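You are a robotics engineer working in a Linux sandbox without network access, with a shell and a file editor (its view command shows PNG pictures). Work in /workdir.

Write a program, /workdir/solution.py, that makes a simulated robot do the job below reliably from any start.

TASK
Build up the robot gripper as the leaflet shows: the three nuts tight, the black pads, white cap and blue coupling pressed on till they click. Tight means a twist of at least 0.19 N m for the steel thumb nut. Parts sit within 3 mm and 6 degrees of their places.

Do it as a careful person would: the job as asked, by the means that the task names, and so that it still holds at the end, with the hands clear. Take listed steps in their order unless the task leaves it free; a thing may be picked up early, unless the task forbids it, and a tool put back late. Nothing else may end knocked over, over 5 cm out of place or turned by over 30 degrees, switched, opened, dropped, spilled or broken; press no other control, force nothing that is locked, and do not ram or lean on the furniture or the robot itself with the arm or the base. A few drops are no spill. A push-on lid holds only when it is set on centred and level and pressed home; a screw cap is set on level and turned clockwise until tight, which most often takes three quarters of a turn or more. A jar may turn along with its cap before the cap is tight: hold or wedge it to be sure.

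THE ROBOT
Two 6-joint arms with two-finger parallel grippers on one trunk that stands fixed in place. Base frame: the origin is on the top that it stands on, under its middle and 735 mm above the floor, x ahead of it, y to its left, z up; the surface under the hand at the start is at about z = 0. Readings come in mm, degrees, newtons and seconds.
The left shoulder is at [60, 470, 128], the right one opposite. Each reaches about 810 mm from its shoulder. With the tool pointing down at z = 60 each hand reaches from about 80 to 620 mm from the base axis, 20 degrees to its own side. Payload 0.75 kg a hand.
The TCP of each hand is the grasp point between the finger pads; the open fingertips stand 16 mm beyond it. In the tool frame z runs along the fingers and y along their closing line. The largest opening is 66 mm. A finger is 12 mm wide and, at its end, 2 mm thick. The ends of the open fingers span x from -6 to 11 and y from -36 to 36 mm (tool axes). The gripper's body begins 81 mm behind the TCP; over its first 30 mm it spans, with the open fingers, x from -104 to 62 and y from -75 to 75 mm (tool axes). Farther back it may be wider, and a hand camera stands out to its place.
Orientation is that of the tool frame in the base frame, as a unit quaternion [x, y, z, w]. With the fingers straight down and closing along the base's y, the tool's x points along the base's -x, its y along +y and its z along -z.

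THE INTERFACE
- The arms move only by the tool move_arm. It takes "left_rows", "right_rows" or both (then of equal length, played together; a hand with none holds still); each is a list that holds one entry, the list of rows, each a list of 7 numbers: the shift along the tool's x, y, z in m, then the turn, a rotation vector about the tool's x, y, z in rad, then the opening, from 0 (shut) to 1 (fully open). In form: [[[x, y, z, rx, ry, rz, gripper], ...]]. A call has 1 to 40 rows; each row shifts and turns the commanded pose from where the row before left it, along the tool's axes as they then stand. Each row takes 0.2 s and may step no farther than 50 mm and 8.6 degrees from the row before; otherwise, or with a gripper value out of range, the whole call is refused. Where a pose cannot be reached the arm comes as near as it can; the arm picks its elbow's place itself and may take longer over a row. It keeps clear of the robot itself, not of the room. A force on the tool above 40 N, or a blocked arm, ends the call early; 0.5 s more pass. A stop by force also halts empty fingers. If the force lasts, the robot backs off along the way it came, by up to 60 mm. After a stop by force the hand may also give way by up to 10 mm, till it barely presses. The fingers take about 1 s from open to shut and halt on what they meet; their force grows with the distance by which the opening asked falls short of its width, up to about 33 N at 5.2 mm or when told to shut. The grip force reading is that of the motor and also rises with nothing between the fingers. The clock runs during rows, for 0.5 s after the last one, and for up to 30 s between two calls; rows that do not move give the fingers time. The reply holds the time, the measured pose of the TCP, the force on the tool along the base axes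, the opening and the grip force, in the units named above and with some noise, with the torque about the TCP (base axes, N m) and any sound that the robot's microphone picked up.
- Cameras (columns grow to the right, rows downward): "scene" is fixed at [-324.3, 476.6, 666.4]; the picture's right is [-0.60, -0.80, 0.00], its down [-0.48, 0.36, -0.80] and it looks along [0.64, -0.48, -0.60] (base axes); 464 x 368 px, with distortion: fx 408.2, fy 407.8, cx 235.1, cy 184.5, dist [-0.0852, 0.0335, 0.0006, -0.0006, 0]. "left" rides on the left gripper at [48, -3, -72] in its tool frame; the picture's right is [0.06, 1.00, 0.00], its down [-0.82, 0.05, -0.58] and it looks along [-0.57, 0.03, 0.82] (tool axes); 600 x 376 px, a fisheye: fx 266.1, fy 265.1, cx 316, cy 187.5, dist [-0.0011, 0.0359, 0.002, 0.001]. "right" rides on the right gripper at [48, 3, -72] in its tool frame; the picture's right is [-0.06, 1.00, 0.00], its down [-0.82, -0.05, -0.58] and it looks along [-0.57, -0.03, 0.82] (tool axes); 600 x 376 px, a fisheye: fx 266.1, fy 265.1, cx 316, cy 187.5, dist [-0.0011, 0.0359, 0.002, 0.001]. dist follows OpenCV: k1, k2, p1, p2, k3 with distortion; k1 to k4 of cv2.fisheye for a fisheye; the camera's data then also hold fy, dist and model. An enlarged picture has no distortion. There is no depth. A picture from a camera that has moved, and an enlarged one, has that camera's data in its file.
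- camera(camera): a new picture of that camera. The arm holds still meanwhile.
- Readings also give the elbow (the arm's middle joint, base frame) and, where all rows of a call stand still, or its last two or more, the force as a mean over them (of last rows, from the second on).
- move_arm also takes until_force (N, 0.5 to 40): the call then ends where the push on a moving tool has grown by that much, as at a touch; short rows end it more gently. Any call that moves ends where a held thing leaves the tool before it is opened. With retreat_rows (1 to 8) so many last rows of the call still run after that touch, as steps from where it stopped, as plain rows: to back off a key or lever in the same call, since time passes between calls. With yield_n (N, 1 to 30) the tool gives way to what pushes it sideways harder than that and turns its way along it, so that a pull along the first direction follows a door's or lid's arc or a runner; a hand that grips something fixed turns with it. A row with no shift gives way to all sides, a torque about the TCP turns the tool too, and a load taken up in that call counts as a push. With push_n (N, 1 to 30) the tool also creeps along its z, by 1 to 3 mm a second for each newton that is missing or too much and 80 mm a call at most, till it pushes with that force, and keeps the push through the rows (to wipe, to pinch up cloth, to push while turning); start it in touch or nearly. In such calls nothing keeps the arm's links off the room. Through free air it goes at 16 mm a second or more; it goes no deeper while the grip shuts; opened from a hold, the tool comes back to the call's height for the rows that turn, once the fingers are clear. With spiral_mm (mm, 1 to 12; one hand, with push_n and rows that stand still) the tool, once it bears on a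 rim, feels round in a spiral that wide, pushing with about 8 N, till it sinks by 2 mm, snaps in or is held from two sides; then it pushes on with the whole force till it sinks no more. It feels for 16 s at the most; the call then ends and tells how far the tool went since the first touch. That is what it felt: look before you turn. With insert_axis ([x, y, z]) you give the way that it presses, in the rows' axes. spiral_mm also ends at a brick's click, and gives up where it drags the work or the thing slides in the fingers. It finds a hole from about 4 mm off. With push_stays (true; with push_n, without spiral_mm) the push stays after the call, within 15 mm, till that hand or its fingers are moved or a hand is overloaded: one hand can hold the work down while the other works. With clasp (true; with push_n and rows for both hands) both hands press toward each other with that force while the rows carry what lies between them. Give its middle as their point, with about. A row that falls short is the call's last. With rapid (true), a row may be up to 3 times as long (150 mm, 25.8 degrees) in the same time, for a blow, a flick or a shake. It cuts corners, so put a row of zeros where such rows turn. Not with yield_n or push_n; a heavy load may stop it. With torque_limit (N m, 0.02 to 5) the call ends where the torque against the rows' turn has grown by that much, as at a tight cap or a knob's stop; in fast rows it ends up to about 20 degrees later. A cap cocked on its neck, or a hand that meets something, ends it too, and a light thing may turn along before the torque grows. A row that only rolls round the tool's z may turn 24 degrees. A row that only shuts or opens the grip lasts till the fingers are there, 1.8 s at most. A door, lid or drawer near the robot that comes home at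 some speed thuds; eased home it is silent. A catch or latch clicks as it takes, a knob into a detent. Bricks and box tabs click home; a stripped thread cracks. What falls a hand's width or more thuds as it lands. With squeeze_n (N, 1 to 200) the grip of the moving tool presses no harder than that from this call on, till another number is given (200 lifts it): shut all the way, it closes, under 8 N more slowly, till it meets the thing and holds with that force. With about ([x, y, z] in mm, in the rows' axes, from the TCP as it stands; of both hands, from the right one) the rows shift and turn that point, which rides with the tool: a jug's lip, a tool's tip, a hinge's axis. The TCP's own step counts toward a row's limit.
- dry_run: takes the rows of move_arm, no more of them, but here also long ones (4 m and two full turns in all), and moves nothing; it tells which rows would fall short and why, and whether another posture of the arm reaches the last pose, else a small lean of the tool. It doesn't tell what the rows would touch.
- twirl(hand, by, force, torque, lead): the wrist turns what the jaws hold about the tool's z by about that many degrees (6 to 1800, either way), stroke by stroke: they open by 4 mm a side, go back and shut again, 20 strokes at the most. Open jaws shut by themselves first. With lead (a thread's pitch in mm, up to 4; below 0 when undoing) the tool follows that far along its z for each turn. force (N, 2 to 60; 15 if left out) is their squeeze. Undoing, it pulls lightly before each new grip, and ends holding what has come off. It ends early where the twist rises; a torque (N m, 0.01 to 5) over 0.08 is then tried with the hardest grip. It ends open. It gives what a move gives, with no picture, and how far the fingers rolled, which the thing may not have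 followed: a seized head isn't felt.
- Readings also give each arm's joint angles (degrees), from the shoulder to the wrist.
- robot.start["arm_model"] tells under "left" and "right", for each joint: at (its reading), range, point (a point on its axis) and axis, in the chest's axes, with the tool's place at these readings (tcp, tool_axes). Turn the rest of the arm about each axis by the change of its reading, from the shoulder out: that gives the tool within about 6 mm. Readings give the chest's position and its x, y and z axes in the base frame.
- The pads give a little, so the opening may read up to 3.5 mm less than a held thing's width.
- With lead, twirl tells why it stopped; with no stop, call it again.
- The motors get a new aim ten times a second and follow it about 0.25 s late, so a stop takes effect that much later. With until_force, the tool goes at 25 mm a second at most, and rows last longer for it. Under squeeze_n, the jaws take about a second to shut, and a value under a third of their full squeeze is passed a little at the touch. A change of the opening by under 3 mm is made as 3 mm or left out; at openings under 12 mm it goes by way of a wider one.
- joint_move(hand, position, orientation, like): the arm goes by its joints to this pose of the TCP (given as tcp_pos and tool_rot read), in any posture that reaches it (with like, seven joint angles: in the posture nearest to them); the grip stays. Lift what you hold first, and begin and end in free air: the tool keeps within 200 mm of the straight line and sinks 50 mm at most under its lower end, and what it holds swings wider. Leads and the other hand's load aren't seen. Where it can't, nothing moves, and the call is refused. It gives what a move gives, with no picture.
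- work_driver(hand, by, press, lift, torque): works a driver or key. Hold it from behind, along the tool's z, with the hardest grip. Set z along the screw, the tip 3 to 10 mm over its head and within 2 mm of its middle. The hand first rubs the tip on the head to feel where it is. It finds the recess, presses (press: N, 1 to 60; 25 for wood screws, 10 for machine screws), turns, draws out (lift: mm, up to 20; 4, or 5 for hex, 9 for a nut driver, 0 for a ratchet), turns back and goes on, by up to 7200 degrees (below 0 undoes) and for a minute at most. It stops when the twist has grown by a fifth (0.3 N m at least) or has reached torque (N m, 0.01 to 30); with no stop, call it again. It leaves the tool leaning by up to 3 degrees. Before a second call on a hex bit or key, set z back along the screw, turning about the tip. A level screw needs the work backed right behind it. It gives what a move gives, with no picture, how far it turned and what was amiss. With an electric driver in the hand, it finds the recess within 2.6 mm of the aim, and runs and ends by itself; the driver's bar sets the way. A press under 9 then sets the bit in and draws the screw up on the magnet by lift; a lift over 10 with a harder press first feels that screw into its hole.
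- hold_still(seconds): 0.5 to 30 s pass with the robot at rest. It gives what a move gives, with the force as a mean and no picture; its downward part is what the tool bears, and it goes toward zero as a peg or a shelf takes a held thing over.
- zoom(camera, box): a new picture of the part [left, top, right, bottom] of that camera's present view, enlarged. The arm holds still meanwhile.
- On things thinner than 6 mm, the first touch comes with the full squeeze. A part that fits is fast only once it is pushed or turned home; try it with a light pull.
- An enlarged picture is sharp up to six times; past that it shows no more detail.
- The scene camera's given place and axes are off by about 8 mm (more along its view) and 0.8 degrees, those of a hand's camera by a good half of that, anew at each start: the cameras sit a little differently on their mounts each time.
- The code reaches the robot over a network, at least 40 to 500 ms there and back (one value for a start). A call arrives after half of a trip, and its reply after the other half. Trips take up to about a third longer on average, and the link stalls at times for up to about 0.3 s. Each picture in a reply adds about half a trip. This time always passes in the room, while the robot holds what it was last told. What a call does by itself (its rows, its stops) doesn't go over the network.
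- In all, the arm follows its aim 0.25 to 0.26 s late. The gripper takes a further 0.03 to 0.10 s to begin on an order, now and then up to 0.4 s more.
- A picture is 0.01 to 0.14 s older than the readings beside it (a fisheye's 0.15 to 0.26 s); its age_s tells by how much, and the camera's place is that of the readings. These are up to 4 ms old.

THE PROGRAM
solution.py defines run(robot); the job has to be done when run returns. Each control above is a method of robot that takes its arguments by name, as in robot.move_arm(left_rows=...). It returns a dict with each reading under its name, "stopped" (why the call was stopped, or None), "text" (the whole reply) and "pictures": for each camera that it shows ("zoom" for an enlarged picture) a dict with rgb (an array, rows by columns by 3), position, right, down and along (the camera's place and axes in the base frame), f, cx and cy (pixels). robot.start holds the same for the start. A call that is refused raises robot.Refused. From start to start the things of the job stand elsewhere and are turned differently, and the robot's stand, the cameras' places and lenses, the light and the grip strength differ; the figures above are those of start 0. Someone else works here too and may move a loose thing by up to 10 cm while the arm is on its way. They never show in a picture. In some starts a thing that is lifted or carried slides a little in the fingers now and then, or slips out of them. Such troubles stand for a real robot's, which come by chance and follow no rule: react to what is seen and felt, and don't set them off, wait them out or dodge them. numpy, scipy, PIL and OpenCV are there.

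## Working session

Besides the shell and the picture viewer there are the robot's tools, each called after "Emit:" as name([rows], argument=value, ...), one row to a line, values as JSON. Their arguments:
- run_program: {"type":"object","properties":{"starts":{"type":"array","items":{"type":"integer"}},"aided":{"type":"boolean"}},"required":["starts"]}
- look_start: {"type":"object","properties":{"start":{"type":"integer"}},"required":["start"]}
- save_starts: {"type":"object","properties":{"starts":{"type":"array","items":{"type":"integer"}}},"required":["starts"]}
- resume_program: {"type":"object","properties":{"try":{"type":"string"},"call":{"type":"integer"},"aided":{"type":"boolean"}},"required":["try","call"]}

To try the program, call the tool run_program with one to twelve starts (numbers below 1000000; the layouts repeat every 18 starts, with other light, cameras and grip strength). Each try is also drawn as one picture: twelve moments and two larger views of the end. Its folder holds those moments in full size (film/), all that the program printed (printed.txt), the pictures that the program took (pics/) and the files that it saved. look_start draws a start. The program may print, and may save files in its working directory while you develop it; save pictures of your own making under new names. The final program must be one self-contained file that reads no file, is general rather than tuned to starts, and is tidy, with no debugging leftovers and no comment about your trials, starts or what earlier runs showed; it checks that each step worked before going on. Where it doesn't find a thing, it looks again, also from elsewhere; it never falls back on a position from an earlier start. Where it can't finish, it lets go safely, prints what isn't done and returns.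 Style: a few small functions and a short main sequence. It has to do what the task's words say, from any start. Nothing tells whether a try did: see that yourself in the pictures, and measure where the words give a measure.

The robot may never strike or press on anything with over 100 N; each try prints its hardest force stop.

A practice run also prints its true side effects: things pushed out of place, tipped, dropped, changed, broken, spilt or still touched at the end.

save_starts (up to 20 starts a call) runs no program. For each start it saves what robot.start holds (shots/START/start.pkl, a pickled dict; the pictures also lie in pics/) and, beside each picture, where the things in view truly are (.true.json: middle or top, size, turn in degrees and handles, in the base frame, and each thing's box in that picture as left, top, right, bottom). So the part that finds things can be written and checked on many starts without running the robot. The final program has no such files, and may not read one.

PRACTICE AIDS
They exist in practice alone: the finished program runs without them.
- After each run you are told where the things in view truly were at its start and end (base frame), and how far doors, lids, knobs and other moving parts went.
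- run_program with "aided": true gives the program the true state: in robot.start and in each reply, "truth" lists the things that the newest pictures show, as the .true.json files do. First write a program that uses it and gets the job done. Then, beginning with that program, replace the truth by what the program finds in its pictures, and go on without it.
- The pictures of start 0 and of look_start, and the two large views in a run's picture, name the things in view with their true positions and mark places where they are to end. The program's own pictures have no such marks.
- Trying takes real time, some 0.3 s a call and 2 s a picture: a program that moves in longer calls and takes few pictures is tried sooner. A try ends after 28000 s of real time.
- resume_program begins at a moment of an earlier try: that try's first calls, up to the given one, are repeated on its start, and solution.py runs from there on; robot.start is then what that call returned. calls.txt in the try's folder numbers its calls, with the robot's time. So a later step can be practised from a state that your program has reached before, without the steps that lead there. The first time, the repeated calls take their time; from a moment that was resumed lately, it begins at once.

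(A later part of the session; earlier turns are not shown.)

```bash
cd /workdir && cat src/c_vision.py src/d_kin.py src/e_parts.py
```

```text
# ---------------------------------------------------------------- fitting shapes to pictures

class View:
    """An enlarged picture from a hand's camera."""

    def __init__(self, picture, arm):
        self.rgb, self.arm, self.width = picture["rgb"], arm, arm.width
        self.f, self.centre = picture["f"], np.array([picture["cx"], picture["cy"]])
        told = shift(*picture["position"])
        told[:3, :3] = Rotation.from_matrix(np.transpose([picture[k] for k in ("right", "down", "along")])).as_matrix()
        arm.mountings.append(six_of(inv(forward(arm.side, arm.read) @ MOUNT[arm.side]) @ told))
        self.read = inverse(arm.side, told @ inv(MOUNT[arm.side] @ nudge(np.median(arm.mountings, axis=0))))
        self.cache = {}
        self.place()

    def place(self):
        """Work out where the camera stood, with the arm's present calibration."""
        self.tool = forward(self.arm.side, self.read + self.arm.errors[:6])
        self.pose = self.tool @ self.arm.mount
        self.screens = [(fingers(round(self.width)), self.tool)]

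    def project(self, points):
        local = apply(inv(self.pose), points)
        return self.centre + self.f * local[..., :2] / np.maximum(local[..., 2:], 1.0)

    def on_plane(self, pixels, height):
        pixels = np.asarray(pixels, float)
        rays = np.concatenate([(pixels - self.centre) / self.f, np.ones(pixels.shape[:-1] + (1,))], -1)
        rays = rays @ self.pose[:3, :3].T
        return self.pose[:3, 3] + rays * (height - self.pose[2, 3]) / np.minimum(rays[..., 2:], -1e-3)

    def slopes(self, sigma):
        """The colour gradient's tensor (xx, xy, yy) at one scale."""
        if sigma not in self.cache:
            smooth = cv2.GaussianBlur(np.log(self.rgb.astype(np.float32) + 20), (0, 0), sigma)
            gx = cv2.Sobel(smooth, cv2.CV_32F, 1, 0, scale=sigma / 8)
            gy = cv2.Sobel(smooth, cv2.CV_32F, 0, 1, scale=sigma / 8)
            self.cache[sigma] = np.dstack([(a * b).mean(2) for a, b in ((gx, gx), (gx, gy), (gy, gy))])
        return self.cache[sigma]

    def edges(self, blur):
        """How surely (0 to 255) an edge of each of 12 directions passes near each pixel."""
        key = ("edges", blur)
        if key not in self.cache:
            if blur:
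                size = 2 * int(round(blur * 0.6)) + 1
                disc = cv2.getStructuringElement(cv2.MORPH_RECT, (size, size))
                maps = [cv2.GaussianBlur(cv2.dilate(m, disc), (0, 0), blur * 0.7) for m in self.edges(0)]
            else:
                xx, xy, yy = cv2.split(self.slopes(1.3))
                total = xx + yy + 1e-9
                strength = total / (total + EDGE_STEP ** 2)
                c, s = (xx - yy) / total, 2 * xy / total
                maps = [np.uint8(255 * strength * np.clip(c * np.cos(a) + s * np.sin(a), 0, 1) ** 3 + 0.5)
                        for a in np.arange(12, dtype=np.float32) * np.float32(np.pi / 6)]
            self.cache[key] = np.array(maps)
        return self.cache[key]


EDGE_STEP = 0.018


def blocked(points, eye, planes):
    """Which points the convex solid (rows of n, d with n x <= d) hides from the eye."""
    rate = (eye - points) @ planes[:, :3].T
    room = planes[:, 3] - 0.15 - points @ planes[:, :3].T
    t = room / np.where(np.abs(rate) < 1e-9, 1e-9, rate)
    enter = np.where(rate < 0, t, 0).max(1)
    leave = np.where(rate >= 0, t, 1).min(1)
    return enter < leave


class Outline:
    """The edge points of a shape that a view can see, and how they move with the shape's pose."""

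    def __init__(self, view, shape, pose, framed=True):
        self.view = view
        eye = apply(inv(pose), view.pose[:3, 3])
        points, tangents = shape.edges_from(eye)
        world = apply(pose, points)
        pixels = view.project(world)
        seen = (pixels > 4).all(1) & (pixels < np.array(view.rgb.shape[1::-1]) - 5).all(1) | (not framed)
        for other, where in [(shape, pose)] + view.screens:
            back = inv(where)
            for planes in other.solids:
                seen[seen] = ~blocked(apply(back, world[seen]), apply(back, view.pose[:3, 3]), planes)
        self.seen = seen
        self.points, self.pixels = points[seen], pixels[seen]
        along = unit(view.project(apply(pose, self.points + 0.1 * tangents[seen])) - self.pixels)
        self.normals = along[:, ::-1] * [1, -1]
        self.sector = np.round(np.arctan2(self.normals[:, 1], self.normals[:, 0]) * 12 / np.pi).astype(int) % 12
        self.motion = np.stack([(view.project(apply(pose @ nudge(step), self.points)) - self.pixels) / 0.01
                                for step in np.eye(6) * 0.01], -1)

    def support(self, steps, blur):
        """Per step of the pose and per point: how well the picture shows that edge."""
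        maps = self.view.edges(blur)
        u, v = (np.int32(np.float32(steps) @ np.float32(self.motion[:, k].T) + np.float32(self.pixels[:, k] + 0.5))
                .clip(0, maps.shape[2 - k] - 1) for k in (0, 1))
        return maps.take((np.int32(self.sector) * maps.shape[1] + v) * maps.shape[2] + u) / np.float32(255)

    def offsets(self, reach):
        """Per point: the distance in pixels to the likeliest edge across it, and its weight."""
        span = np.arange(-reach - 1, reach + 1.01, 0.5)
        at = (self.pixels[:, None] + span[None, :, None] * self.normals[:, None]).astype(np.float32)
        tensor = cv2.remap(self.view.slopes(1.0), at[..., 0], at[..., 1], cv2.INTER_CUBIC,
                           borderMode=cv2.BORDER_REPLICATE)
        nx, ny = self.normals[:, :1], self.normals[:, 1:]
        power = np.maximum(tensor[..., 0] * nx * nx + 2 * tensor[..., 1] * nx * ny + tensor[..., 2] * ny * ny, 0)
        straight = power / (np.abs(tensor[..., 0] + tensor[..., 2]) + 1e-9)
        size = np.sqrt(power)
        left, mid, right = size[:, :-2], size[:, 1:-1], size[:, 2:]
        weight = (mid > left) * (mid >= right) * (power / (power + EDGE_STEP ** 2) * straight ** 3)[:, 1:-1]
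        best = (weight * np.exp(-(span[1:-1] / reach) ** 2)).argmax(1)
        rows = np.arange(len(best))
        a, b, c = left[rows, best], mid[rows, best], right[rows, best]
        return span[1:-1][best] + 0.25 * (a - c) / np.minimum(a - 2 * b + c, -1e-9), weight[rows, best]


def outlines_of(views, shape, pose):
    return [o for o in (Outline(view, shape, pose) for view in views) if len(o.points) > 5]


def match(views, shape, pose):
    """The share of the shape's visible edges that the pictures bear out."""
    found = [o.support(np.zeros((1, 6)), 1.5)[0] for o in outlines_of(views, shape, pose)]
    return float(np.concatenate(found).mean()) if found else 0.0


def evidence(view, shape, pose):
    """How many of the shape's edge points a picture bears out, less those that it doesn't."""
    return (Outline(view, shape, pose).support(np.zeros((1, 6)), 1.5) - 0.45).sum()


def search(views, shape, guess, spread):
    """Coarse to fine random search within the spread (6 x 6, a root of the covariance) of a guess."""
    random = np.random.default_rng(0)
    mean, root = np.zeros(6), np.eye(6)
    for _ in range(7):
        outlines = outlines_of(views, shape, guess @ nudge(spread @ mean))
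        if not outlines:
            break
        wobble = np.mean([np.sqrt(((o.motion @ spread @ root) ** 2).sum((1, 2)).mean()) for o in outlines])
        blur = next((b for b in (12, 6, 3) if wobble > 3 * b), 1.5)
        tries = random.standard_normal((1200, 6)) @ root.T
        tries[0] = 0
        score = np.concatenate([o.support(tries @ spread.T, blur) for o in outlines], 1).mean(1)
        best = tries[np.argsort(0.002 * ((mean + tries) ** 2).sum(1) - score)[:30]]
        centre = best[:8].mean(0)
        root = np.linalg.cholesky((best - centre).T @ (best - centre) / 20 + 0.03 * root @ root.T)
        mean = mean + centre
        if wobble < 2:
            break
    return guess @ nudge(spread @ mean)


def polish(views, shape, pose, guess, spread):
    """The pose that least squares on the distances to the edges give."""
    prior = np.linalg.inv(spread @ spread.T)
    for reach, scale in ((5, 2.0), (3, 1.0), (2.5, 0.7), (2.5, 0.6)):
        outlines = outlines_of(views, shape, pose)
        if not outlines:
            break
        gaps, weights = (np.concatenate(x) for x in zip(*[o.offsets(reach) for o in outlines]))
        slope = np.concatenate([np.einsum("ni,nij->nj", o.normals, o.motion) for o in outlines])
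        so_far, step = six_of(inv(guess) @ pose), np.zeros(6)
        for _ in range(6):
            w = 0.3 * weights / (1 + ((gaps - slope @ step) / scale) ** 2) ** 2
            step = np.linalg.solve(slope.T @ (slope * w[:, None]) + prior, slope.T @ (w * gaps) - prior @ so_far)
        pose = pose @ nudge(step)
    return pose


Fit = collections.namedtuple("Fit", "pose score")


def fit(views, shape, guess, sigma, frame=None):
    """The pose near a guess at which the shape suits the pictures best, and its match.

    sigma holds the guess's six uncertainties, along and about the axes of frame (else the shape's own)."""
    local = np.eye(4) if frame is None else inv(guess) @ frame
    spread = np.kron(np.eye(2), local[:3, :3])
    spread[:3, 3:] = np.radians(np.cross(local[:3, 3], local[:3, :3], axis=0))
    spread = spread * sigma
    pose = polish(views, shape, search(views, shape, guess, spread), guess, spread)
    return Fit(pose, match(views, shape, pose))


def best_of(fits):
    return max(fits, key=lambda found: found.score)


# ---------------------------------------------------------------- the arms' kinematics

UPPER, UPPER_RISE, FOREARM, HAND = 305.85, 78.77, 300.0, 199.75
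LOWEST = np.array([-120, -42, 21, -130, 18, -165])
HIGHEST = np.array([120, 64, 150, 130, 122, 165])
PLAY = np.array([0.15, 0.6, 0.22, 0.15, 0.18, 0.1])  # half of each joint's dead band
SIGN = {"left": -1, "right": 1}
MOUNT = {"left": nudge([47.5, -3.0, -70.7, -28.06, -26.45, 83.65]),
         "right": nudge([47.5, 2.9, -71.7, -26.87, -28.52, 90.24])}


def shoulder(side):
    return np.array([60.0, -470.0 * SIGN[side], 128.0])


def forward(side, q):
    """The pose of the TCP at six joint angles."""
    s = SIGN[side]
    elbow = shift(*shoulder(side)) @ rz(s * q[0]) @ ry(q[1] - UPPER_RISE) @ shift(UPPER)
    wrist = elbow @ ry(q[2] - 90 + UPPER_RISE) @ shift(FOREARM)
    return wrist @ rx(s * q[3]) @ ry(q[4]) @ rx(s * q[5]) @ shift(HAND) @ ry(90)


def inverse(side, pose):
    """The joint angles, elbow up, that bring the TCP to a pose (or nearest, with a straight arm); takes arrays too."""
    s, (x, y, z, place) = SIGN[side], np.moveaxis(pose[..., :3, :], (-1, -2), (0, 1))
    wrist = ((place - HAND * z).T - shoulder(side)).T
    far = np.clip(np.linalg.norm(wrist, axis=0), 20, UPPER + FOREARM - 1e-6)
    rise, heading = np.arctan2(wrist[2], np.hypot(wrist[0], wrist[1])), np.arctan2(wrist[1], wrist[0])
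    above = np.arccos((UPPER ** 2 + far ** 2 - FOREARM ** 2) / (2 * UPPER * far))
    below = np.arccos((FOREARM ** 2 + far ** 2 - UPPER ** 2) / (2 * FOREARM * far))

    def from_forearm(v):
        out, across = np.cos(heading) * v[0] + np.sin(heading) * v[1], np.cos(heading) * v[1] - np.sin(heading) * v[0]
        cos, sin = np.cos(below - rise), np.sin(below - rise)
        return cos * out - sin * v[2], across, sin * out + cos * v[2]

    x, y, z = map(from_forearm, (x, y, z))
    angles = [s * heading, -rise - above, above + below, s * np.arctan2(z[1], -z[2]), np.arccos(np.clip(z[0], -1, 1)),
              s * np.arctan2(y[0], -x[0])]
    return np.degrees(np.stack(angles, -1)) + [0, UPPER_RISE, 90 - UPPER_RISE, 0, 0, 0]


def raised(side, q, height):
    """The posture with the tool that much higher, drawn in toward the shoulder if it has to be."""
    pose = shift(z=height) @ forward(side, q)
    wrist = pose[:3, 3] - HAND * pose[:3, 2] - shoulder(side)
    out = min(1.0, np.sqrt(max(592 ** 2 - wrist[2] ** 2, 0)) / np.hypot(*wrist[:2]))
    return np.clip(inverse(side, shift(*(wrist[:2] * (out - 1))) @ pose), LOWEST, HIGHEST) if height else q


def sweep(side, postures, pace=30.0):
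    """Postures in between the given ones, no more than pace mm or 7 degrees apart."""
    path = []
    for a, b in zip(postures, postures[1:]):
        marks = [forward(side, q) for q in np.linspace(a, b, 9)]
        steps = np.array([six_of(inv(m) @ n) for m, n in zip(marks, marks[1:])]) * 8
        count = np.maximum(np.linalg.norm(steps[:, :3], axis=1) / pace, np.linalg.norm(steps[:, 3:], axis=1) / 7)
        path += list(np.linspace(a, b, int(np.ceil(count.max())) + 1)[1:])
    return path


# ---------------------------------------------------------------- the gripper

TIP_X, TIP_Z, FULL = 3.2, 16.8, 66.0  # the middle of the fingertips' end; the widest opening


def finger_section(back, width, flares=(0.265, 0.265)):
    """The corners of one finger's cross-section, that far behind its tip."""
    xs = (-5.4 - flares[0] * back, 5.4 + flares[1] * back)
    return [(TIP_X + x, width / 2 + y, TIP_Z - back) for x in xs for y in (0.085 * back, 2 + 0.3 * back)]


@functools.lru_cache(maxsize=None)
def fingers(width):
    """Both fingers, a little oversized, as what they hide."""
    shape = Shape()
    corners = np.array(finger_section(0, width) + finger_section(66, width))
    for side in (-1, 1):
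        shape.hull([(c + d) * [1, side, 1] for c in corners for d in itertools.product((-0.5, 0.5), repeat=3)])
    return shape


def fingertips(width):
    """The edges of the fingertips that the hand's camera sees."""
    shape = Shape()
    corners = np.array([(-2.14, 0, 16.85), (8.47, 0, 16.85), (8.47, 1.75, 16.85), (-7.93, 1.85, -5.15)])
    for side in (-1, 1):
        far, near, rim, root = (corners + [0, width / 2, 0]) * [1, side, 1]
        shape.line(root, far).line(far, near).line(near, rim)
    return shape


@functools.lru_cache(maxsize=None)
def skin(width):
    """Points on the gripper's skin, and the room that each of them needs."""
    points = []
    for back in (0, 3, 6, 10, 14, 19, 24, 30, 37, 45, 54, 64, 75):
        a, b, c, d = np.array(finger_section(back, width, (0.36, 0.2)))
        count = 4 if back < 10 else 5
        points += [p * [1, side, 1] for p in (*np.linspace(a, c, count), *np.linspace(b, d, count)) for side in (-1, 1)]
    for xs, ys, zs in (((-22, 22), np.linspace(-75, 75, 11), (-72, -111)),  # the fingers' rail
                       ((36, 50, 62), (-12, 0, 12), (-62, -78, -95)),  # the camera
                       (np.linspace(-104, -30, 6), (-24, 0, 24), (-83, -125)),  # the motor
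                       ((-35, 35), (-35, 35), (-140, -170, -200))):  # the wrist
        points += list(itertools.product(xs, ys, zs))
    points = np.array(points, float)
    return points, 0.6 + 0.03 * (TIP_Z - points[:, 2]) + 0.05 * np.maximum(-40 - points[:, 2], 0)


# ---------------------------------------------------------------- the kit

WOOD, GREY, GOLD, RED, BLUE, CORK, OTHER, HIDDEN = range(8)
TOP = 58.0  # the height of the body's top, in which its frame lies


def body_shape():
    shape = Shape(2.0).drum(79.5, -TOP, -12)
    for slot in map(rz, (0, 120, 240)):
        turned = yaw_of(slot)
        shape.ring(79.7, 0, first=turned + 10, last=turned + 110)
        shape.path([(78.6, 12.73), (27, 12.73), (27, -12.73), (78.6, -12.73)], 0, slot)
        shape.hull(apply(slot, [(x, y, z) for z in (-12, 0) for x, y in [(22, 12.8), (0, 25.5)] + [
            (79.5 * np.cos(a), 79.5 * np.sin(a)) for a in np.radians(np.linspace(9.3, 110.7, 9))]]))
        shape.ring(4, -2.58, *apply(slot, [43, 0, 0])[:2])
        for side in (-32, 32):
            shape.ring(4.36, 0.89, *apply(slot @ rz(side), [68, 0, 0])[:2])
    shape.drum(26.8, -12, 0).ring(2.95, 44.6).rod(3.99, 0, 43.6)
    return shape.ring(2.98, 11.5, -61.9).rod(3.92, 0, 10.5, -61.9)


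def star_shape():
    shape = Shape().drum(11, 0, 8).ring(5.35, 8).ring(5.35, 0)
    for angle in (0, 120, 240):
        for z in (0, 8):
            shape.path([(9.8, 4.9), (40.5, 4.9), (40.5, -4.9), (9.8, -4.9)], z, rz(angle))
            shape.ring(11, z, first=angle + 27, last=angle + 93)
        shape.block((0, 40.5), (-4.9, 4.9), (0, 8), rz(angle))
    return shape


def spring_shape():
    shape = Shape(0.7).rod(7.4, 0, 25.4).ring(6, 25.4)
    for z in np.linspace(0.6, 25.4, 7):
        shape.ring(7.4, z)
    return shape


def cork_shape():
    shape = Shape(2.0).box((-45.8, 45.8), (-69.8, 69.8), (0, 15))
    for y in (-48, 0, 48):
        shape.ring(5.5, 15, -26, y).ring(4, 15, 26, y)
    return shape


Grasp = collections.namedtuple("Grasp", "tool width cost")  # tool: the TCP's pose in the part's frame
PINCH = shift(TIP_X, 0, TIP_Z - 4)  # the point between the fingertips, in the tool's frame
ACROSS, ALONG, ENDS = np.eye(4), rz(90), rx(90)  # the fingers close along a part's y, x or z
LEANS = [0, 8, 16, 24, 31, 38, 45, 52, 60, 75, 90, 105, 120, 128, 135, 142, 150, 165, 180]


class Kind:
    """A sort of part. Its frame lies in the middle of its underside as it is built in."""

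    def __init__(self, name, colour, shape, holds, rests, period=360, flips=False, shade=(0.4, 9.0), fill=0.7,
                 squeeze=200):
        """holds: (point, closing line, width, cost); rests: the ways it can lie; period: of its turning symmetry;
        shade: its brightness over the table's; fill: the least share of it that shows its colour."""
        self.name, self.colour, self.shape, self.shade, self.fill = name, colour, shape, shade, fill
        self.period, self.squeeze = period, squeeze
        self.points = np.vstack(shape.corners)
        self.middle = shift(z=self.points[:, 2].max() / 2)
        self.size = np.linalg.norm(self.points - self.middle[:3, 3], axis=1).max()
        self.rests = [self.laid(rest) for rest in rests]
        self.turns = np.array([rz(angle) for angle in range(0, 360, period)])
        self.flip = self.middle @ rx(180) @ inv(self.middle)
        self.alike = np.vstack([self.turns, self.flip @ self.turns][:1 + flips])
        self.grasps = [Grasp(shift(*point) @ line @ ry(180 + lean) @ rz(half) @ shift(z=-back) @ inv(PINCH), width,
                             cost + 9 * back)
                       for point, line, width, cost in holds for lean in LEANS + [-a for a in LEANS[1:-1]]
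                       for half in ((0,) if period < 120 and line is ACROSS else (0, 180)) for back in (0, 1.5, 3)]

    def laid(self, rest):
        """Its pose when it lies on the table that way, with its middle over the origin."""
        pose = rest @ inv(self.middle)
        return shift(z=-apply(pose, self.points)[:, 2].min()) @ pose


BODY = body_shape()
BULK = Shape().drum(80, -TOP, 15).solids[0]  # about what it fills once it is built up
UP, LYING, OVER = np.eye(4), ry(90), rx(180)
JAW = Kind("base jaw", GREY,
           Shape().box((-23.9, 23.9), (-11.9, 11.9), (0, 20)).ring(6.1, 20, -10).ring(6.1, 0, -10)
           .rod(2.85, 20, 47.3, 13).ring(2.4, 48, 13),
           [((0, 0, 17), ACROSS, 24, 0), ((0, 0, 10), ACROSS, 24, 3), ((-14, 0, 12), ACROSS, 24, 20),
            ((14, 0, 12), ACROSS, 24, 20), ((0, 0, 10), ALONG, 48, 25)],
           [UP, rx(90), rx(-90), ry(90), ry(-90)], shade=(0.75, 9), fill=0.3)
DOWEL = Kind("brass dowel", GOLD,
             Shape(0.7).rod(5, 1, 20).ring(4, 21).ring(5, 20).ring(5, 1).ring(4, 0).drum(4, 0, 21),
             [((0, 0, 16.5), ACROSS, 10, 0), ((0, 0, 10.5), ACROSS, 10, 3), ((0, 0, 10.5), ENDS, 21, 30)],
             [UP, LYING], 15, True, fill=0.45)
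FINGER = Kind("red finger", RED,
              Shape().box((-30.9, 30.9), (-10.9, 10.9), (0, 12)).ring(4.5, 12, 19).ring(6.2, 12, -4).ring(4.5, 0, 19)
              .ring(6.2, 0, -4).ring(8, 15, -21).ring(5.1, 15, -21).drum(8, 12, 15, -21),
              [((0, 0, 6), ACROSS, 22, 0), ((-16, 0, 6), ACROSS, 22, 20), ((16, 0, 6), ACROSS, 22, 20),
               ((0, 0, 6), ALONG, 62, 45)],
              [UP, rx(90), rx(-90), OVER @ ry(-2.9)], fill=0.55)
NUT = Kind("thumb nut", GREY,
           Shape().rod(12.8, 5, 14).ring(12, 15).ring(4.15, 15).ring(11.8, 4).drum(11.8, 4, 15)
           .ring(9.45, 4).ring(9.45, 0).ring(3.4, 0).drum(9.45, 0, 4),
           [((-2.7, 0, 7), ACROSS, 26, 0), ((0, 0, 7.5), ENDS, 15, 30)], [UP, LYING, OVER], 15,
           shade=(0.75, 9), fill=0.3)
SPRING = Kind("spring", GREY, spring_shape(), [((0, 0, 20), ACROSS, 15, 0), ((0, 0, 13), ACROSS, 15, 5)],
              [UP, LYING], 15, True, shade=(0.7, 9), fill=0.15, squeeze=18)
STAR = Kind("yellow star", GOLD, star_shape(), [((22, 0, 5), ACROSS, 10, 0), ((32, 0, 5), ACROSS, 10, 20)],
            [UP], 120, True)
COUPLING = Kind("blue coupling", BLUE,
                Shape(0.7).rod(8, 0.5, 20.5).ring(8, 0.5).ring(5.25, 0).ring(8, 20.5).ring(6.5, 22).drum(6.5, 0, 22)
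                .rod(5.5, 22, 25).ring(5.5, 25).ring(2.1, 25),
                [((0, 0, 15), ACROSS, 16, 0), ((0, 0, 10), ACROSS, 16, 10), ((0, 0, 20), ACROSS, 16, 40),
                 ((0, 0, 2), ACROSS, 16, 40), ((0, 0, 12.5), ENDS, 25, 30)],
                [LYING, UP, OVER], 15, fill=0.3)
CAP = Kind("white cap", GREY,
           Shape(0.7).rod(8.5, 0, 12).ring(8.5, 0).ring(4.2, 0).ring(8.5, 12).ring(7, 13.5).drum(7, 0, 13.5),
           [((0, 0, 7), ACROSS, 17, 0), ((0, 0, 7), ENDS, 13.5, 30)], [UP, LYING, OVER], 15, shade=(1.1, 9))
PAD = Kind("black pad", GREY,
           Shape(0.7).rod(4, 1, 10).ring(3, 0).ring(4, 1).ring(7.55, 10).rod(8.15, 11, 37).ring(7, 39).drum(7, 10, 39),
           [((0, 0, 28), ACROSS, 16.5, 0), ((0, 0, 21), ACROSS, 16.5, 10), ((0, 0, 36), ACROSS, 16.5, 40),
            ((0, 0, 12), ACROSS, 16.5, 40), ((0, 0, 19.5), ENDS, 39, 30)],
           [LYING, OVER], 15, shade=(0, 0.75))
KINDS = (JAW, DOWEL, FINGER, NUT, SPRING, STAR, COUPLING, CAP, PAD)
PRESSED = (COUPLING, CAP, PAD)

# The leaflet's steps. pose: in the body's frame; entry: how far above that the part meets its pin or hole;
# rest: how far above it the part is let go, or stops until it is screwed or pressed.
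Seat = collections.namedtuple("Seat", "name kind slot pose entry rest")
SEATS = [Seat(kind.name + ("" if slot is None else f" {slot + 1}"), kind, slot, rz(120 * (slot or 0)) @ pose, *heights)
         for kind, slots, pose, *heights in (
             (JAW, range(3), shift(53.5, 0, -12), 12, 0), (DOWEL, range(3), shift(43, 0, -2.6), 10.6, 0),
             (FINGER, range(3), shift(47, 0, 8), 28, 0), (NUT, range(3), shift(66, 0, 20), 16, 6.5),
             (SPRING, [None], shift(), 44.6, 8), (STAR, [None], rz(60) @ shift(z=26), 18.6, 0),
             (COUPLING, [None], shift(-61.9), 11.5, 4), (CAP, [None], shift(z=35.2), 9.4, 2),
             (PAD, range(3), shift(26, 0, 13.4), 9.6, 2)) for slot in slots]
```

```bash
cd /workdir && cat src/f_arm.py src/g_scene.py src/h_calib.py
```

```text
# ---------------------------------------------------------------- an arm

class Mishap(Exception):
    """Something has not gone as planned."""


def upward(tool):
    """The steepest way up that the open fingers can take."""
    return unit([0, 0, 1] - tool[2, 1] * tool[:3, 1])


class Arm:
    """One arm. Its poses are true ones: the readings with the errors that the calibration has found."""

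    def __init__(self, robot, side):
        self.robot, self.side, self.lens = robot, side, robot.start["pictures"].get(side)
        self.errors = np.zeros(12)  # of the six joints, then of the camera's mount
        self.mountings = []  # per picture: how far off the usual mount the readings put the camera
        self.slack = PLAY.copy()  # the side of its dead band on which each joint's command stands
        self.lead = -self.slack  # how far else the commands have to lead the joints
        self.opening, self.home = FULL, False  # home: whether the last part has clicked or has got tight
        self.adrift = True  # whether the robot's command may differ from the one kept here
        self.kind = self.held = None  # the part between the fingers, and its pose in the tool's frame
        self.note(robot.start)
        self.anchor()

    def note(self, reply):
        """Take in a reply; the TCP's place is read more finely than the joints."""
        self.reply, self.width = reply, reply[self.side + "_grip_width"]
        self.home = "snap" in reply["text"] or "click" in reply["text"] or self.home and "pop" not in reply["text"]
        self.adrift = "out of reach" in reply["text"] or self.adrift
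        q = np.delete(reply[self.side + "_joint angles"], 2)
        here = forward(self.side, q)[:3, 3]
        rates = np.array([forward(self.side, q + step)[:3, 3] - here for step in np.eye(6) * 0.01]).T / 0.01
        self.read = q + np.linalg.pinv(rates) @ (reply[self.side + "_tcp_pos"] - here)

    @property
    def joints(self):
        return self.read + self.errors[:6]

    @property
    def pose(self):
        return forward(self.side, self.joints)

    @property
    def mount(self):
        return MOUNT[self.side] @ nudge(self.errors[6:])

    @property
    def aim(self):
        return forward(self.side, self.aimed)

    @property
    def load(self):
        """Points of what the fingers hold, in the tool's frame."""
        return apply(self.held, self.kind.points) if self.kind else PINCH[None, :3, 3]

    @property
    def pressure(self):
        """How hard the tool pushes down."""
        return self.reply[self.side + "_force"][2]

    def spare(self, q):
        """How far a posture keeps off the joints' ends; takes arrays too."""
        return np.minimum(q - self.errors[:6] - LOWEST, HIGHEST - q + self.errors[:6]).min(-1)

    def anchor(self):
        """Take the command to stand where the arm does, as it does after a stop."""
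        self.aimed = self.edge = self.joints
        self.command, self.adrift = forward(self.side, self.read), True

    def align(self):
        """In free air: set the robot's command to the one kept here."""
        turned = Rotation.from_matrix(self.command[:3, :3]).as_quat()
        with contextlib.suppress(self.robot.Refused):
            self.note(self.robot.joint_move(hand=self.side, position=self.command[:3, 3].tolist(),
                                            orientation=turned.tolist(), like=self.reply[self.side + "_joint angles"]))
            self.adrift = False

    def follow(self, path, **options):
        """Pass through postures, leading each joint over its dead band; tells whether a torque limit ended that."""
        rows = []
        for q in path:
            onward = (q - self.edge) * np.sign(self.slack)
            turns = onward < -0.03 - PLAY / 4
            self.slack = np.where(turns, -self.slack, self.slack)
            self.edge = np.where(turns | (onward > 0), q, self.edge)
            asked = np.clip(q - self.errors[:6] + self.lead + self.slack, LOWEST - 3.5, HIGHEST + 3.5)
            before, self.aimed, self.command = self.command, q, forward(self.side, asked)
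            step = six_of(inv(before) @ self.command)
            pieces = int(max(np.linalg.norm(step[:3]) / 49, np.linalg.norm(step[3:]) / 8.4)) + 1
            for k in range(pieces):
                row = six_of(inv(nudge(step * k / pieces)) @ nudge(step * (k + 1) / pieces))
                rows.append([*(row[:3] / 1000).tolist(), *np.radians(row[3:]).tolist(), self.opening / FULL])
        for first in range(0, len(rows), 40):
            try:
                self.note(self.robot.move_arm(**{self.side + "_rows": [rows[first:first + 40]]}, **options))
            except self.robot.Refused as refusal:
                self.reply = dict(self.reply, stopped=str(refusal))
            if self.reply["stopped"]:
                self.anchor()
                if "torque grew" in self.reply["stopped"]:
                    return True
                raise Mishap(self.reply["stopped"])
        return False

    def learn(self, share=1.0):
        """In free air: lead the command from now on by that share of what the arm has fallen short."""
        self.lead = np.clip(self.lead + share * (self.aimed - self.joints), -3, 3)

    def line(self, goal, pace=12.0):
        """Go straight to a pose from the one last aimed at, pace mm a row."""
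        start = self.aim
        way = six_of(inv(start) @ goal)
        count = int(max(np.linalg.norm(way[:3]) / pace, np.linalg.norm(way[3:]) / 5)) + 1
        shares = np.r_[np.arange(1, count), count - 0.3, count] / count
        self.follow([inverse(self.side, start @ nudge(way * share)) for share in shares])

    def rise(self, far, up):
        self.line(shift(*far * up) @ self.aim, 8)

    def push(self, done, give):
        """Aim lower and lower till done() holds, or till the tool trails by that much or pushes hard; tells which."""
        while not done():
            if (self.pose - self.aim)[2, 3] > give or self.pressure > 30:
                return False
            self.line(shift(z=-3) @ self.aim, 3)
            say('    push', (self.pose - self.aim)[:3, 3], self.pose[2, 3].round(1), self.reply[self.side + '_force'], self.home)  # DEV
        return True

    def ease(self):
        """Take back a push."""
        self.line(shift(z=max((self.pose - self.aim)[2, 3] - 1, 0)) @ self.aim, 4)

    def roll(self, angle, dwell=0, **options):
        """Turn the last joint alone, to that angle, and stay there for some rows."""
        path = np.linspace(self.aimed, np.r_[self.aimed[:5], angle], int(abs(angle - self.aimed[5]) / 8) + 2)
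        return self.follow([*path[1:], *[path[-1]] * dwell], **options)

    def reach(self, goal, within=0.6, point=PINCH, tries=6, up=None):
        """Come down on a pose, and again till a point that rides with the tool stands that near its place.

        The tool rights itself a little on the way, so that each joint ends on the same side of its dead band."""
        out = unit((goal[:3, 3] - shoulder(self.side)) * [1, 1, 0])
        lean = np.cross(-goal[:3, 2], 1.7 * np.cross([0, 0, 1], out) - 1.4 * out)
        pivot, up = shift(*(goal @ point)[:3, 3]), upward(goal) if up is None else up
        path = [inverse(self.side, shift(*far * up) @ pivot @ turn(share * lean) @ inv(pivot) @ goal)
                for far, share in ((14, 0.3), (26, 1), (26, 1), (18, 0.65), (10, 0.3), (4.5, 0.1), (1.2, 0), (0, 0))]
        lead, off = self.lead, np.zeros(3)
        for attempt in range(tries):
            self.follow((sweep(self.side, [self.aimed, path[1]], 15) if attempt == 0 else path[:2]) + path[2:])
            before, off = off, (self.pose @ point - goal @ point)[:3, 3]
            say('      reach', off, round(np.linalg.norm(six_of(inv(goal) @ self.pose)[3:]), 2))  # DEV
            if np.hypot(*off[:2]) < within * (1 + 0.1 * attempt) and abs(off[2]) < 1.2 + within:
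                break
            if np.linalg.norm(before) > 5 and off @ before > 0.7 * before @ before:
                self.lead = lead
                self.follow([self.joints])
                raise Mishap("something holds the hand back")
            self.learn(1.0 if np.linalg.norm(off * [1, 1, 0.5]) > 1.8 else 0.6)

    def grip(self, opening, **options):
        self.opening = float(np.clip(opening, 0, FULL))
        self.follow([self.aimed], **options)

    def look(self, point, radius):
        """An enlarged view of the ball of that radius round a point."""
        x, y, z = apply(inv(self.pose @ self.mount), point)
        middle = [self.lens["cx"], self.lens["cy"]] + self.lens["f"] * np.arctan2(np.hypot(x, y), z) * unit([x, y])
        half = int(np.clip(self.lens["f"] * np.arctan2(radius, np.linalg.norm([x, y, z])), 50, 150))
        u, v = np.clip(middle, half, np.array(self.lens["rgb"].shape[1::-1]) - half).astype(int).tolist()
        picture = self.robot.zoom(camera=self.side, box=[u - half, v - half, u + half, v + half])["pictures"]["zoom"]
        return View(picture, self)


# ---------------------------------------------------------------- what stands on the table

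class Thing:
    def __init__(self, shape, pose, kind=None, loose=False):
        self.shape, self.pose, self.kind, self.loose, self.score = shape, pose, kind, loose, 0.0


class Scene:
    """The things that are known, and the ways of an arm among them."""

    def __init__(self, arms):
        stand = Shape().drum(50, 0, 62).block((-22, 22), (-22, 22), (0, 700), ry(-12))
        feet = [Thing(Shape().drum(76, 0, 190), shift(*shoulder(side)[:2])) for side in SIGN]
        # The thin plates under the feet; their frames lie on the side toward the work.
        self.plates = [Thing(Shape().drum(112, 0, 1, -65, -65 * s), foot.pose @ shift(65, 65 * s))
                       for foot, s in zip(feet, SIGN.values())]
        self.fixtures = [Thing(stand, np.eye(4))] + feet + self.plates
        self.arms, self.busy, self.body, self.things, self.built = arms, None, None, [], {}
        self.random = np.random.default_rng(0)
        self.filled = None  # the seat in which a part has been left that is not yet known to be home
        self.setbacks = []  # the tool poses at which something has gone wrong with the present sort of part

    def gaps(self, points, but=(), most=40.0):
        """Per point: how far it is from the nearest thing, if that is no farther than most."""
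        gaps = np.full(len(points), most)
        for thing in self.fixtures + self.things:
            near = np.linalg.norm(points - thing.pose[:3, 3], axis=1) < thing.shape.radius + most
            if thing not in but and near.any():
                gaps[near] = np.minimum(gaps[near], thing.shape.gaps(apply(inv(thing.pose), points[near])))
        return gaps

    def room_for(self, tool, width, but=(), floor=1.0):
        """The least that is left to spare between the gripper and any thing, or floor times that to the table."""
        points, needs = skin(round(width))
        points = apply(tool, points)
        over = floor * (points[:, 2] - needs).min()
        return over if over < -10 else min(over, (self.gaps(points, but) - needs).min())

    def body_hides(self, point, eye):
        """Whether the body stands between an eye and a point beside it."""
        if not self.body or point[2] > TOP / 2:
            return False
        point, eye = apply(inv(self.body.pose), [point, eye])
        return blocked(point[None], eye, BULK)[0]

    def way_up(self, arm, tool, width):
        """The way up from a pose, along the open fingers' faces, that leaves them the most room and is within reach."""
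        def room(angle):
            up = apply(turn(angle * tool[:3, 1]), upward(tool))
            rooms = [min(self.room_for(shift(*far * up) @ tool, width), far / 4) for far in (12, 24, 38, 54, 70)]
            stretch = max(8 - arm.spare(inverse(arm.side, shift(*50 * up) @ tool)), 0)
            return sum(rooms) + 3 * min(rooms) - 0.25 * abs(angle) - stretch

        return apply(turn(max((0, 18, -18, 36, -36), key=room) * tool[:3, 1]), upward(tool))

    def go(self, arm, goal):
        """Take an arm to a posture, with the other one parked out of its way."""
        for other in self.arms:
            if other is not arm and effort(other.joints, PARKED) > 30:
                self.travel(other, PARKED)
        self.busy = arm
        self.travel(arm, goal)

    def travel(self, arm, goal):
        """Take an arm to a posture: up, over whatever lies between, and down."""
        def room(q):
            tool = forward(arm.side, q)
            load = apply(tool, arm.load)
            return min(self.gaps(load).min(), load[:, 2].min(),
                       *(self.room_for(tool, width) for width in {arm.width, arm.opening or arm.width}))

        best = None
        for height in (0, 80, 110, 140, 170, 210, 260, 320):
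            rises = [max(height - forward(arm.side, q)[2, 3], 0) for q in (arm.joints, goal)]
            via = [raised(arm.side, q, rise) for q, rise in zip((arm.joints, goal), rises)]
            across = via[:1] + sweep(arm.side, via, 12)
            gone = 12 * np.arange(len(across))
            needs = np.minimum(0.4 * np.minimum(rises[0] + gone, rises[1] + gone[::-1]) - 1, 22)
            worst = min(room(q) - need for q, need in zip(across, needs))
            if best is None or worst > best[0] + 1:
                best = worst, via
            if worst >= 0:
                break
        path = sweep(arm.side, [arm.joints, *best[1], goal]) or [goal]
        before = path[-2] if len(path) > 1 else arm.joints
        arm.follow([(arm.joints * 2 + path[0]) / 3, *path[:-1], (before + goal * 2) / 3, goal, goal])
        if arm.adrift:
            arm.align()
        arm.learn(0.7)


PARKED = np.array([5.0, -25, 110, 0, 95, 0])
DOWN = ry(180)  # the tool pointing straight down
SIGHT = 14.0  # the camera sees best along a line this far off the tool's axis


def viewing_pose(arm, point, far, yaw, lean):
    """The tool pose that shows a point from that far, along a line that leans from the vertical."""
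    tool = rz(yaw) @ ry(lean + SIGHT) @ DOWN
    sight = apply(tool @ ry(-SIGHT), [0, 0, far])
    return shift(*(point - sight - apply(tool, arm.mount[:3, 3]))) @ tool


def effort(a, b):
    return np.abs((a - b) * [2, 1, 1, 0.5, 0.5, 0.25]).sum()


def vantage(scene, arm, point, far, leans=(0, -15, 15, -30, 30), yaws=range(0, 360, 20)):
    """The cost and the posture of the handiest view of a point, or None."""
    options = []
    for yaw, lean in itertools.product(yaws, leans):
        tool = viewing_pose(arm, point, far, yaw, lean)
        q = inverse(arm.side, tool)
        if arm.spare(q) > 0:
            hidden = scene.body_hides(point, (tool @ arm.mount)[:3, 3])
            options.append((effort(q, arm.joints) + 8 * abs(lean) + abs(q[3]) + 400 * hidden, q))
    options.sort(key=lambda option: option[0])
    return next((o for o in options if scene.room_for(forward(arm.side, o[1]), FULL) > 18), None)


# ---------------------------------------------------------------- colours

def hues(view):
    """Per pixel: how red and how yellow it is, whatever its brightness."""
    tone = np.log(cv2.GaussianBlur(view.rgb.astype(np.float32), (0, 0), 1.3) + 6)
    return tone[..., :2] - tone[..., 1:]


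def silhouette(view, solids, grow=0):
    """The pixels that (shape, pose) pairs cover."""
    mask = np.zeros(view.rgb.shape[:2], np.uint8)
    for shape, pose in solids:
        for corners in shape.corners:
            local = apply(inv(view.pose) @ pose, corners)
            if local[:, 2].min() > 1:
                pixels = (view.centre + view.f * local[:, :2] / local[:, 2:]).clip(-3e4, 3e4)
                cv2.fillConvexPoly(mask, cv2.convexHull(pixels.astype(np.int32)), 1)
    return cv2.dilate(mask, cv2.getStructuringElement(cv2.MORPH_ELLIPSE, (2 * grow + 1,) * 2)) > 0


def learn_wood(arm, views):
    """The table's hue in this arm's camera is the commonest warm one."""
    found = np.vstack([hues(view)[::8, ::8].reshape(-1, 2) for view in views if view.arm is arm])
    arm.wood = np.median(found[found.sum(1) > np.percentile(found.sum(1), 25)], axis=0)


def colours(view):
    """Per pixel: its colour, told from the table's."""
    if "colours" not in view.cache:
        off = hues(view) - view.arm.wood
        hidden = silhouette(view, view.screens[:1], 6)
        plain = (np.abs(off).max(2) < 0.07) & ~hidden
        if plain.mean() > 0.1:
            off -= np.median(off[plain], axis=0)
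        red, yellow = off[..., 0], off[..., 1]
        ruddy = red - 0.55 * yellow > 0.055
        view.cache["colours"] = np.select(
            [hidden, red > 0.3 + np.maximum(yellow, 0), (red < -0.25) & (yellow > -0.1), yellow > 0.16 + 0.06 * ruddy,
             red + yellow < -0.75, 0.6 * red + yellow < -0.14, ruddy],
            [HIDDEN, RED, OTHER, GOLD, BLUE, GREY, CORK], WOOD).astype(np.uint8)
    return view.cache["colours"]


CELL = 4.0
GRID = np.stack(np.meshgrid(np.arange(-60, 700, CELL), np.arange(-600, 600, CELL), indexing="ij"), -1)


def colours_at(views, height):
    """Per view and per cell of the grid at that height: the colour seen there."""
    points = np.dstack([GRID, np.full(GRID.shape[:2], height)])
    return np.array([cv2.remap(colours(view), view.project(points).astype(np.float32), None, cv2.INTER_NEAREST,
                               borderValue=HIDDEN) for view in views])


# ---------------------------------------------------------------- the body, and calibrating on it

def find_body(scene, views):
    """Look for a grey disc with table round it, and fit the body there."""
    seen = colours_at(views, TOP)
    grey = ((seen == GREY).sum(0) / np.maximum((seen != HIDDEN).sum(0), 1)).astype(np.float32)
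    radius = np.hypot(*np.mgrid[-30:31, -30:31]) * CELL
    disc, ring = radius < 72, (radius > 92) & (radius < 115)
    score = cv2.filter2D(grey, -1, disc / disc.sum() - ring / ring.sum()) + 1e-3 * (seen != HIDDEN).any(0)
    for thing in scene.fixtures:
        score[np.linalg.norm(GRID - thing.pose[:2, 3], axis=2) < 150] = -1
    middle = np.r_[GRID.reshape(-1, 2)[score.argmax()], TOP]
    scene.body = Thing(BODY, shift(*middle))
    scene.things.append(scene.body)
    for arm in sorted(scene.arms, key=lambda arm: arm is not views[-1].arm):
        for far in (230, 280):
            way = vantage(scene, arm, middle, far)
            if way:
                scene.go(arm, way[1])
                view = arm.look(middle, 105)
                rough = best_of(fit([view], BODY, shift(*middle) @ rz(yaw), [12, 12, 8, 2, 2, 12])
                                for yaw in range(0, 120, 30))
                pose, score = best_of(fit([view], BODY, rough.pose @ rz(yaw), [1] * 6) for yaw in (0, 120, 240))
                if score > 0.6:
                    scene.body.pose = shift(*pose[:2, 3], TOP) @ rz(yaw_of(pose))
                    return True
    scene.things.remove(scene.body)
    return False


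ERROR_SIZES = np.array([1.2, 0.6, 0.6, 3.0, 2.5, 3.0, 4, 4, 8, 0.6, 0.6, 0.6])
SIGHTINGS = ((0, 0, 200), (70, 25, 170), (140, 0, 170), (140, -35, 200), (50, -35, 170), (-50, -35, 200),
             (-140, -30, 170), (-140, 10, 220), (-70, 25, 190), (0, 20, 160))  # heading, lean, distance


def adjust(scene, sightings, tips):
    """Find the arms' errors and the body's pose that suit all sightings of the body and of the fingertips."""
    def misfit(x):
        body = inv(shift(*x[:3]) @ rz(x[3]))
        errors = dict(zip(scene.arms, x[4:].reshape(2, 12)))
        mounts = {arm: MOUNT[arm.side] @ nudge(errors[arm][6:]) for arm in scene.arms}
        gaps = [six_of(body @ forward(arm.side, read + errors[arm][:6]) @ mounts[arm] @ seen) * [3, 3, 3, 7, 7, 7]
                for arm, read, seen in sightings]
        gaps += [six_of(mounts[arm] @ seen) * [3, 3, 3, 0, 0, 2] for arm, seen in tips]
        return np.r_[np.ravel(gaps), (x[2] - TOP) / 0.5, x[4:] / np.tile(ERROR_SIZES, 2)]

    x = np.r_[scene.body.pose[:3, 3], yaw_of(scene.body.pose), np.ravel([arm.errors for arm in scene.arms])]
    x = least_squares(misfit, least_squares(misfit, x, max_nfev=4).x, loss="soft_l1", f_scale=2, max_nfev=6).x
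    scene.body.pose = shift(*x[:3]) @ rz(x[3])
    for arm, errors in zip(scene.arms, x[4:].reshape(2, 12)):
        arm.errors = errors


def calibrate(scene):
    """Let each hand's camera look at the body from all round; tells whether both have seen enough of it."""
    sightings, tips = [], []
    for arm in sorted(scene.arms, key=lambda arm: arm is not scene.busy):
        count = 0
        for heading, lean, far in SIGHTINGS:
            middle = scene.body.pose[:3, 3]
            outward = np.degrees(np.arctan2(*(middle - shoulder(arm.side))[1::-1]))
            yaws = outward + heading + np.array([0, -15, 15])
            way = vantage(scene, arm, middle, far, [lean, lean * 0.7, lean - 12], yaws)
            if way:
                scene.go(arm, way[1])
                view = arm.look(middle, 90)
                sigma = np.array([12, 12, 12, 3.5, 3.5, 3.5]) / (1, 1.7, 2.5, 3.5, 5)[min(count, 4)]
                pose, score = best_of(fit([view], BODY, scene.body.pose, sigma * k) for k in (0.4, 1))
                say('calib', arm.side, heading, lean, six_of(inv(scene.body.pose) @ pose), round(score, 2))  # DEV
                if score > 0.65:
                    count += 1
                    sightings.append((arm, view.read, inv(view.pose) @ pose))
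                    view.screens = []
                    pose, score = fit([view], fingertips(view.width), view.tool, [1, 1, 1.5, 0.05, 0.05, 0.5])
                    if count > 3 and score > 0.75:
                        tips.append((arm, inv(view.pose) @ pose))
                    adjust(scene, sightings, tips)
        say('errors', arm.side, arm.errors, six_of(scene.body.pose), np.median(arm.mountings, axis=0), np.std(arm.mountings, axis=0))  # DEV
        if count < 4:
            return False
    return True


def survey(scene, offset=0.0):
    """Views of the whole table within reach, from above."""
    views = []
    for arm in sorted(scene.arms, key=lambda arm: arm is not scene.busy):
        spots = ((290, 420), (470, 420), (480, 250), (280, 255), (100, 260), (110, 85), (280, 85), (450, 80))
        for x, y in spots[::-1 if scene.busy is arm else 1]:
            point = np.array([x + offset, offset / 2 - SIGN[arm.side] * y, 0])
            way = vantage(scene, arm, point, 350)
            if way:
                scene.go(arm, way[1])
                views.append(arm.look(point, 150))
    return views
```

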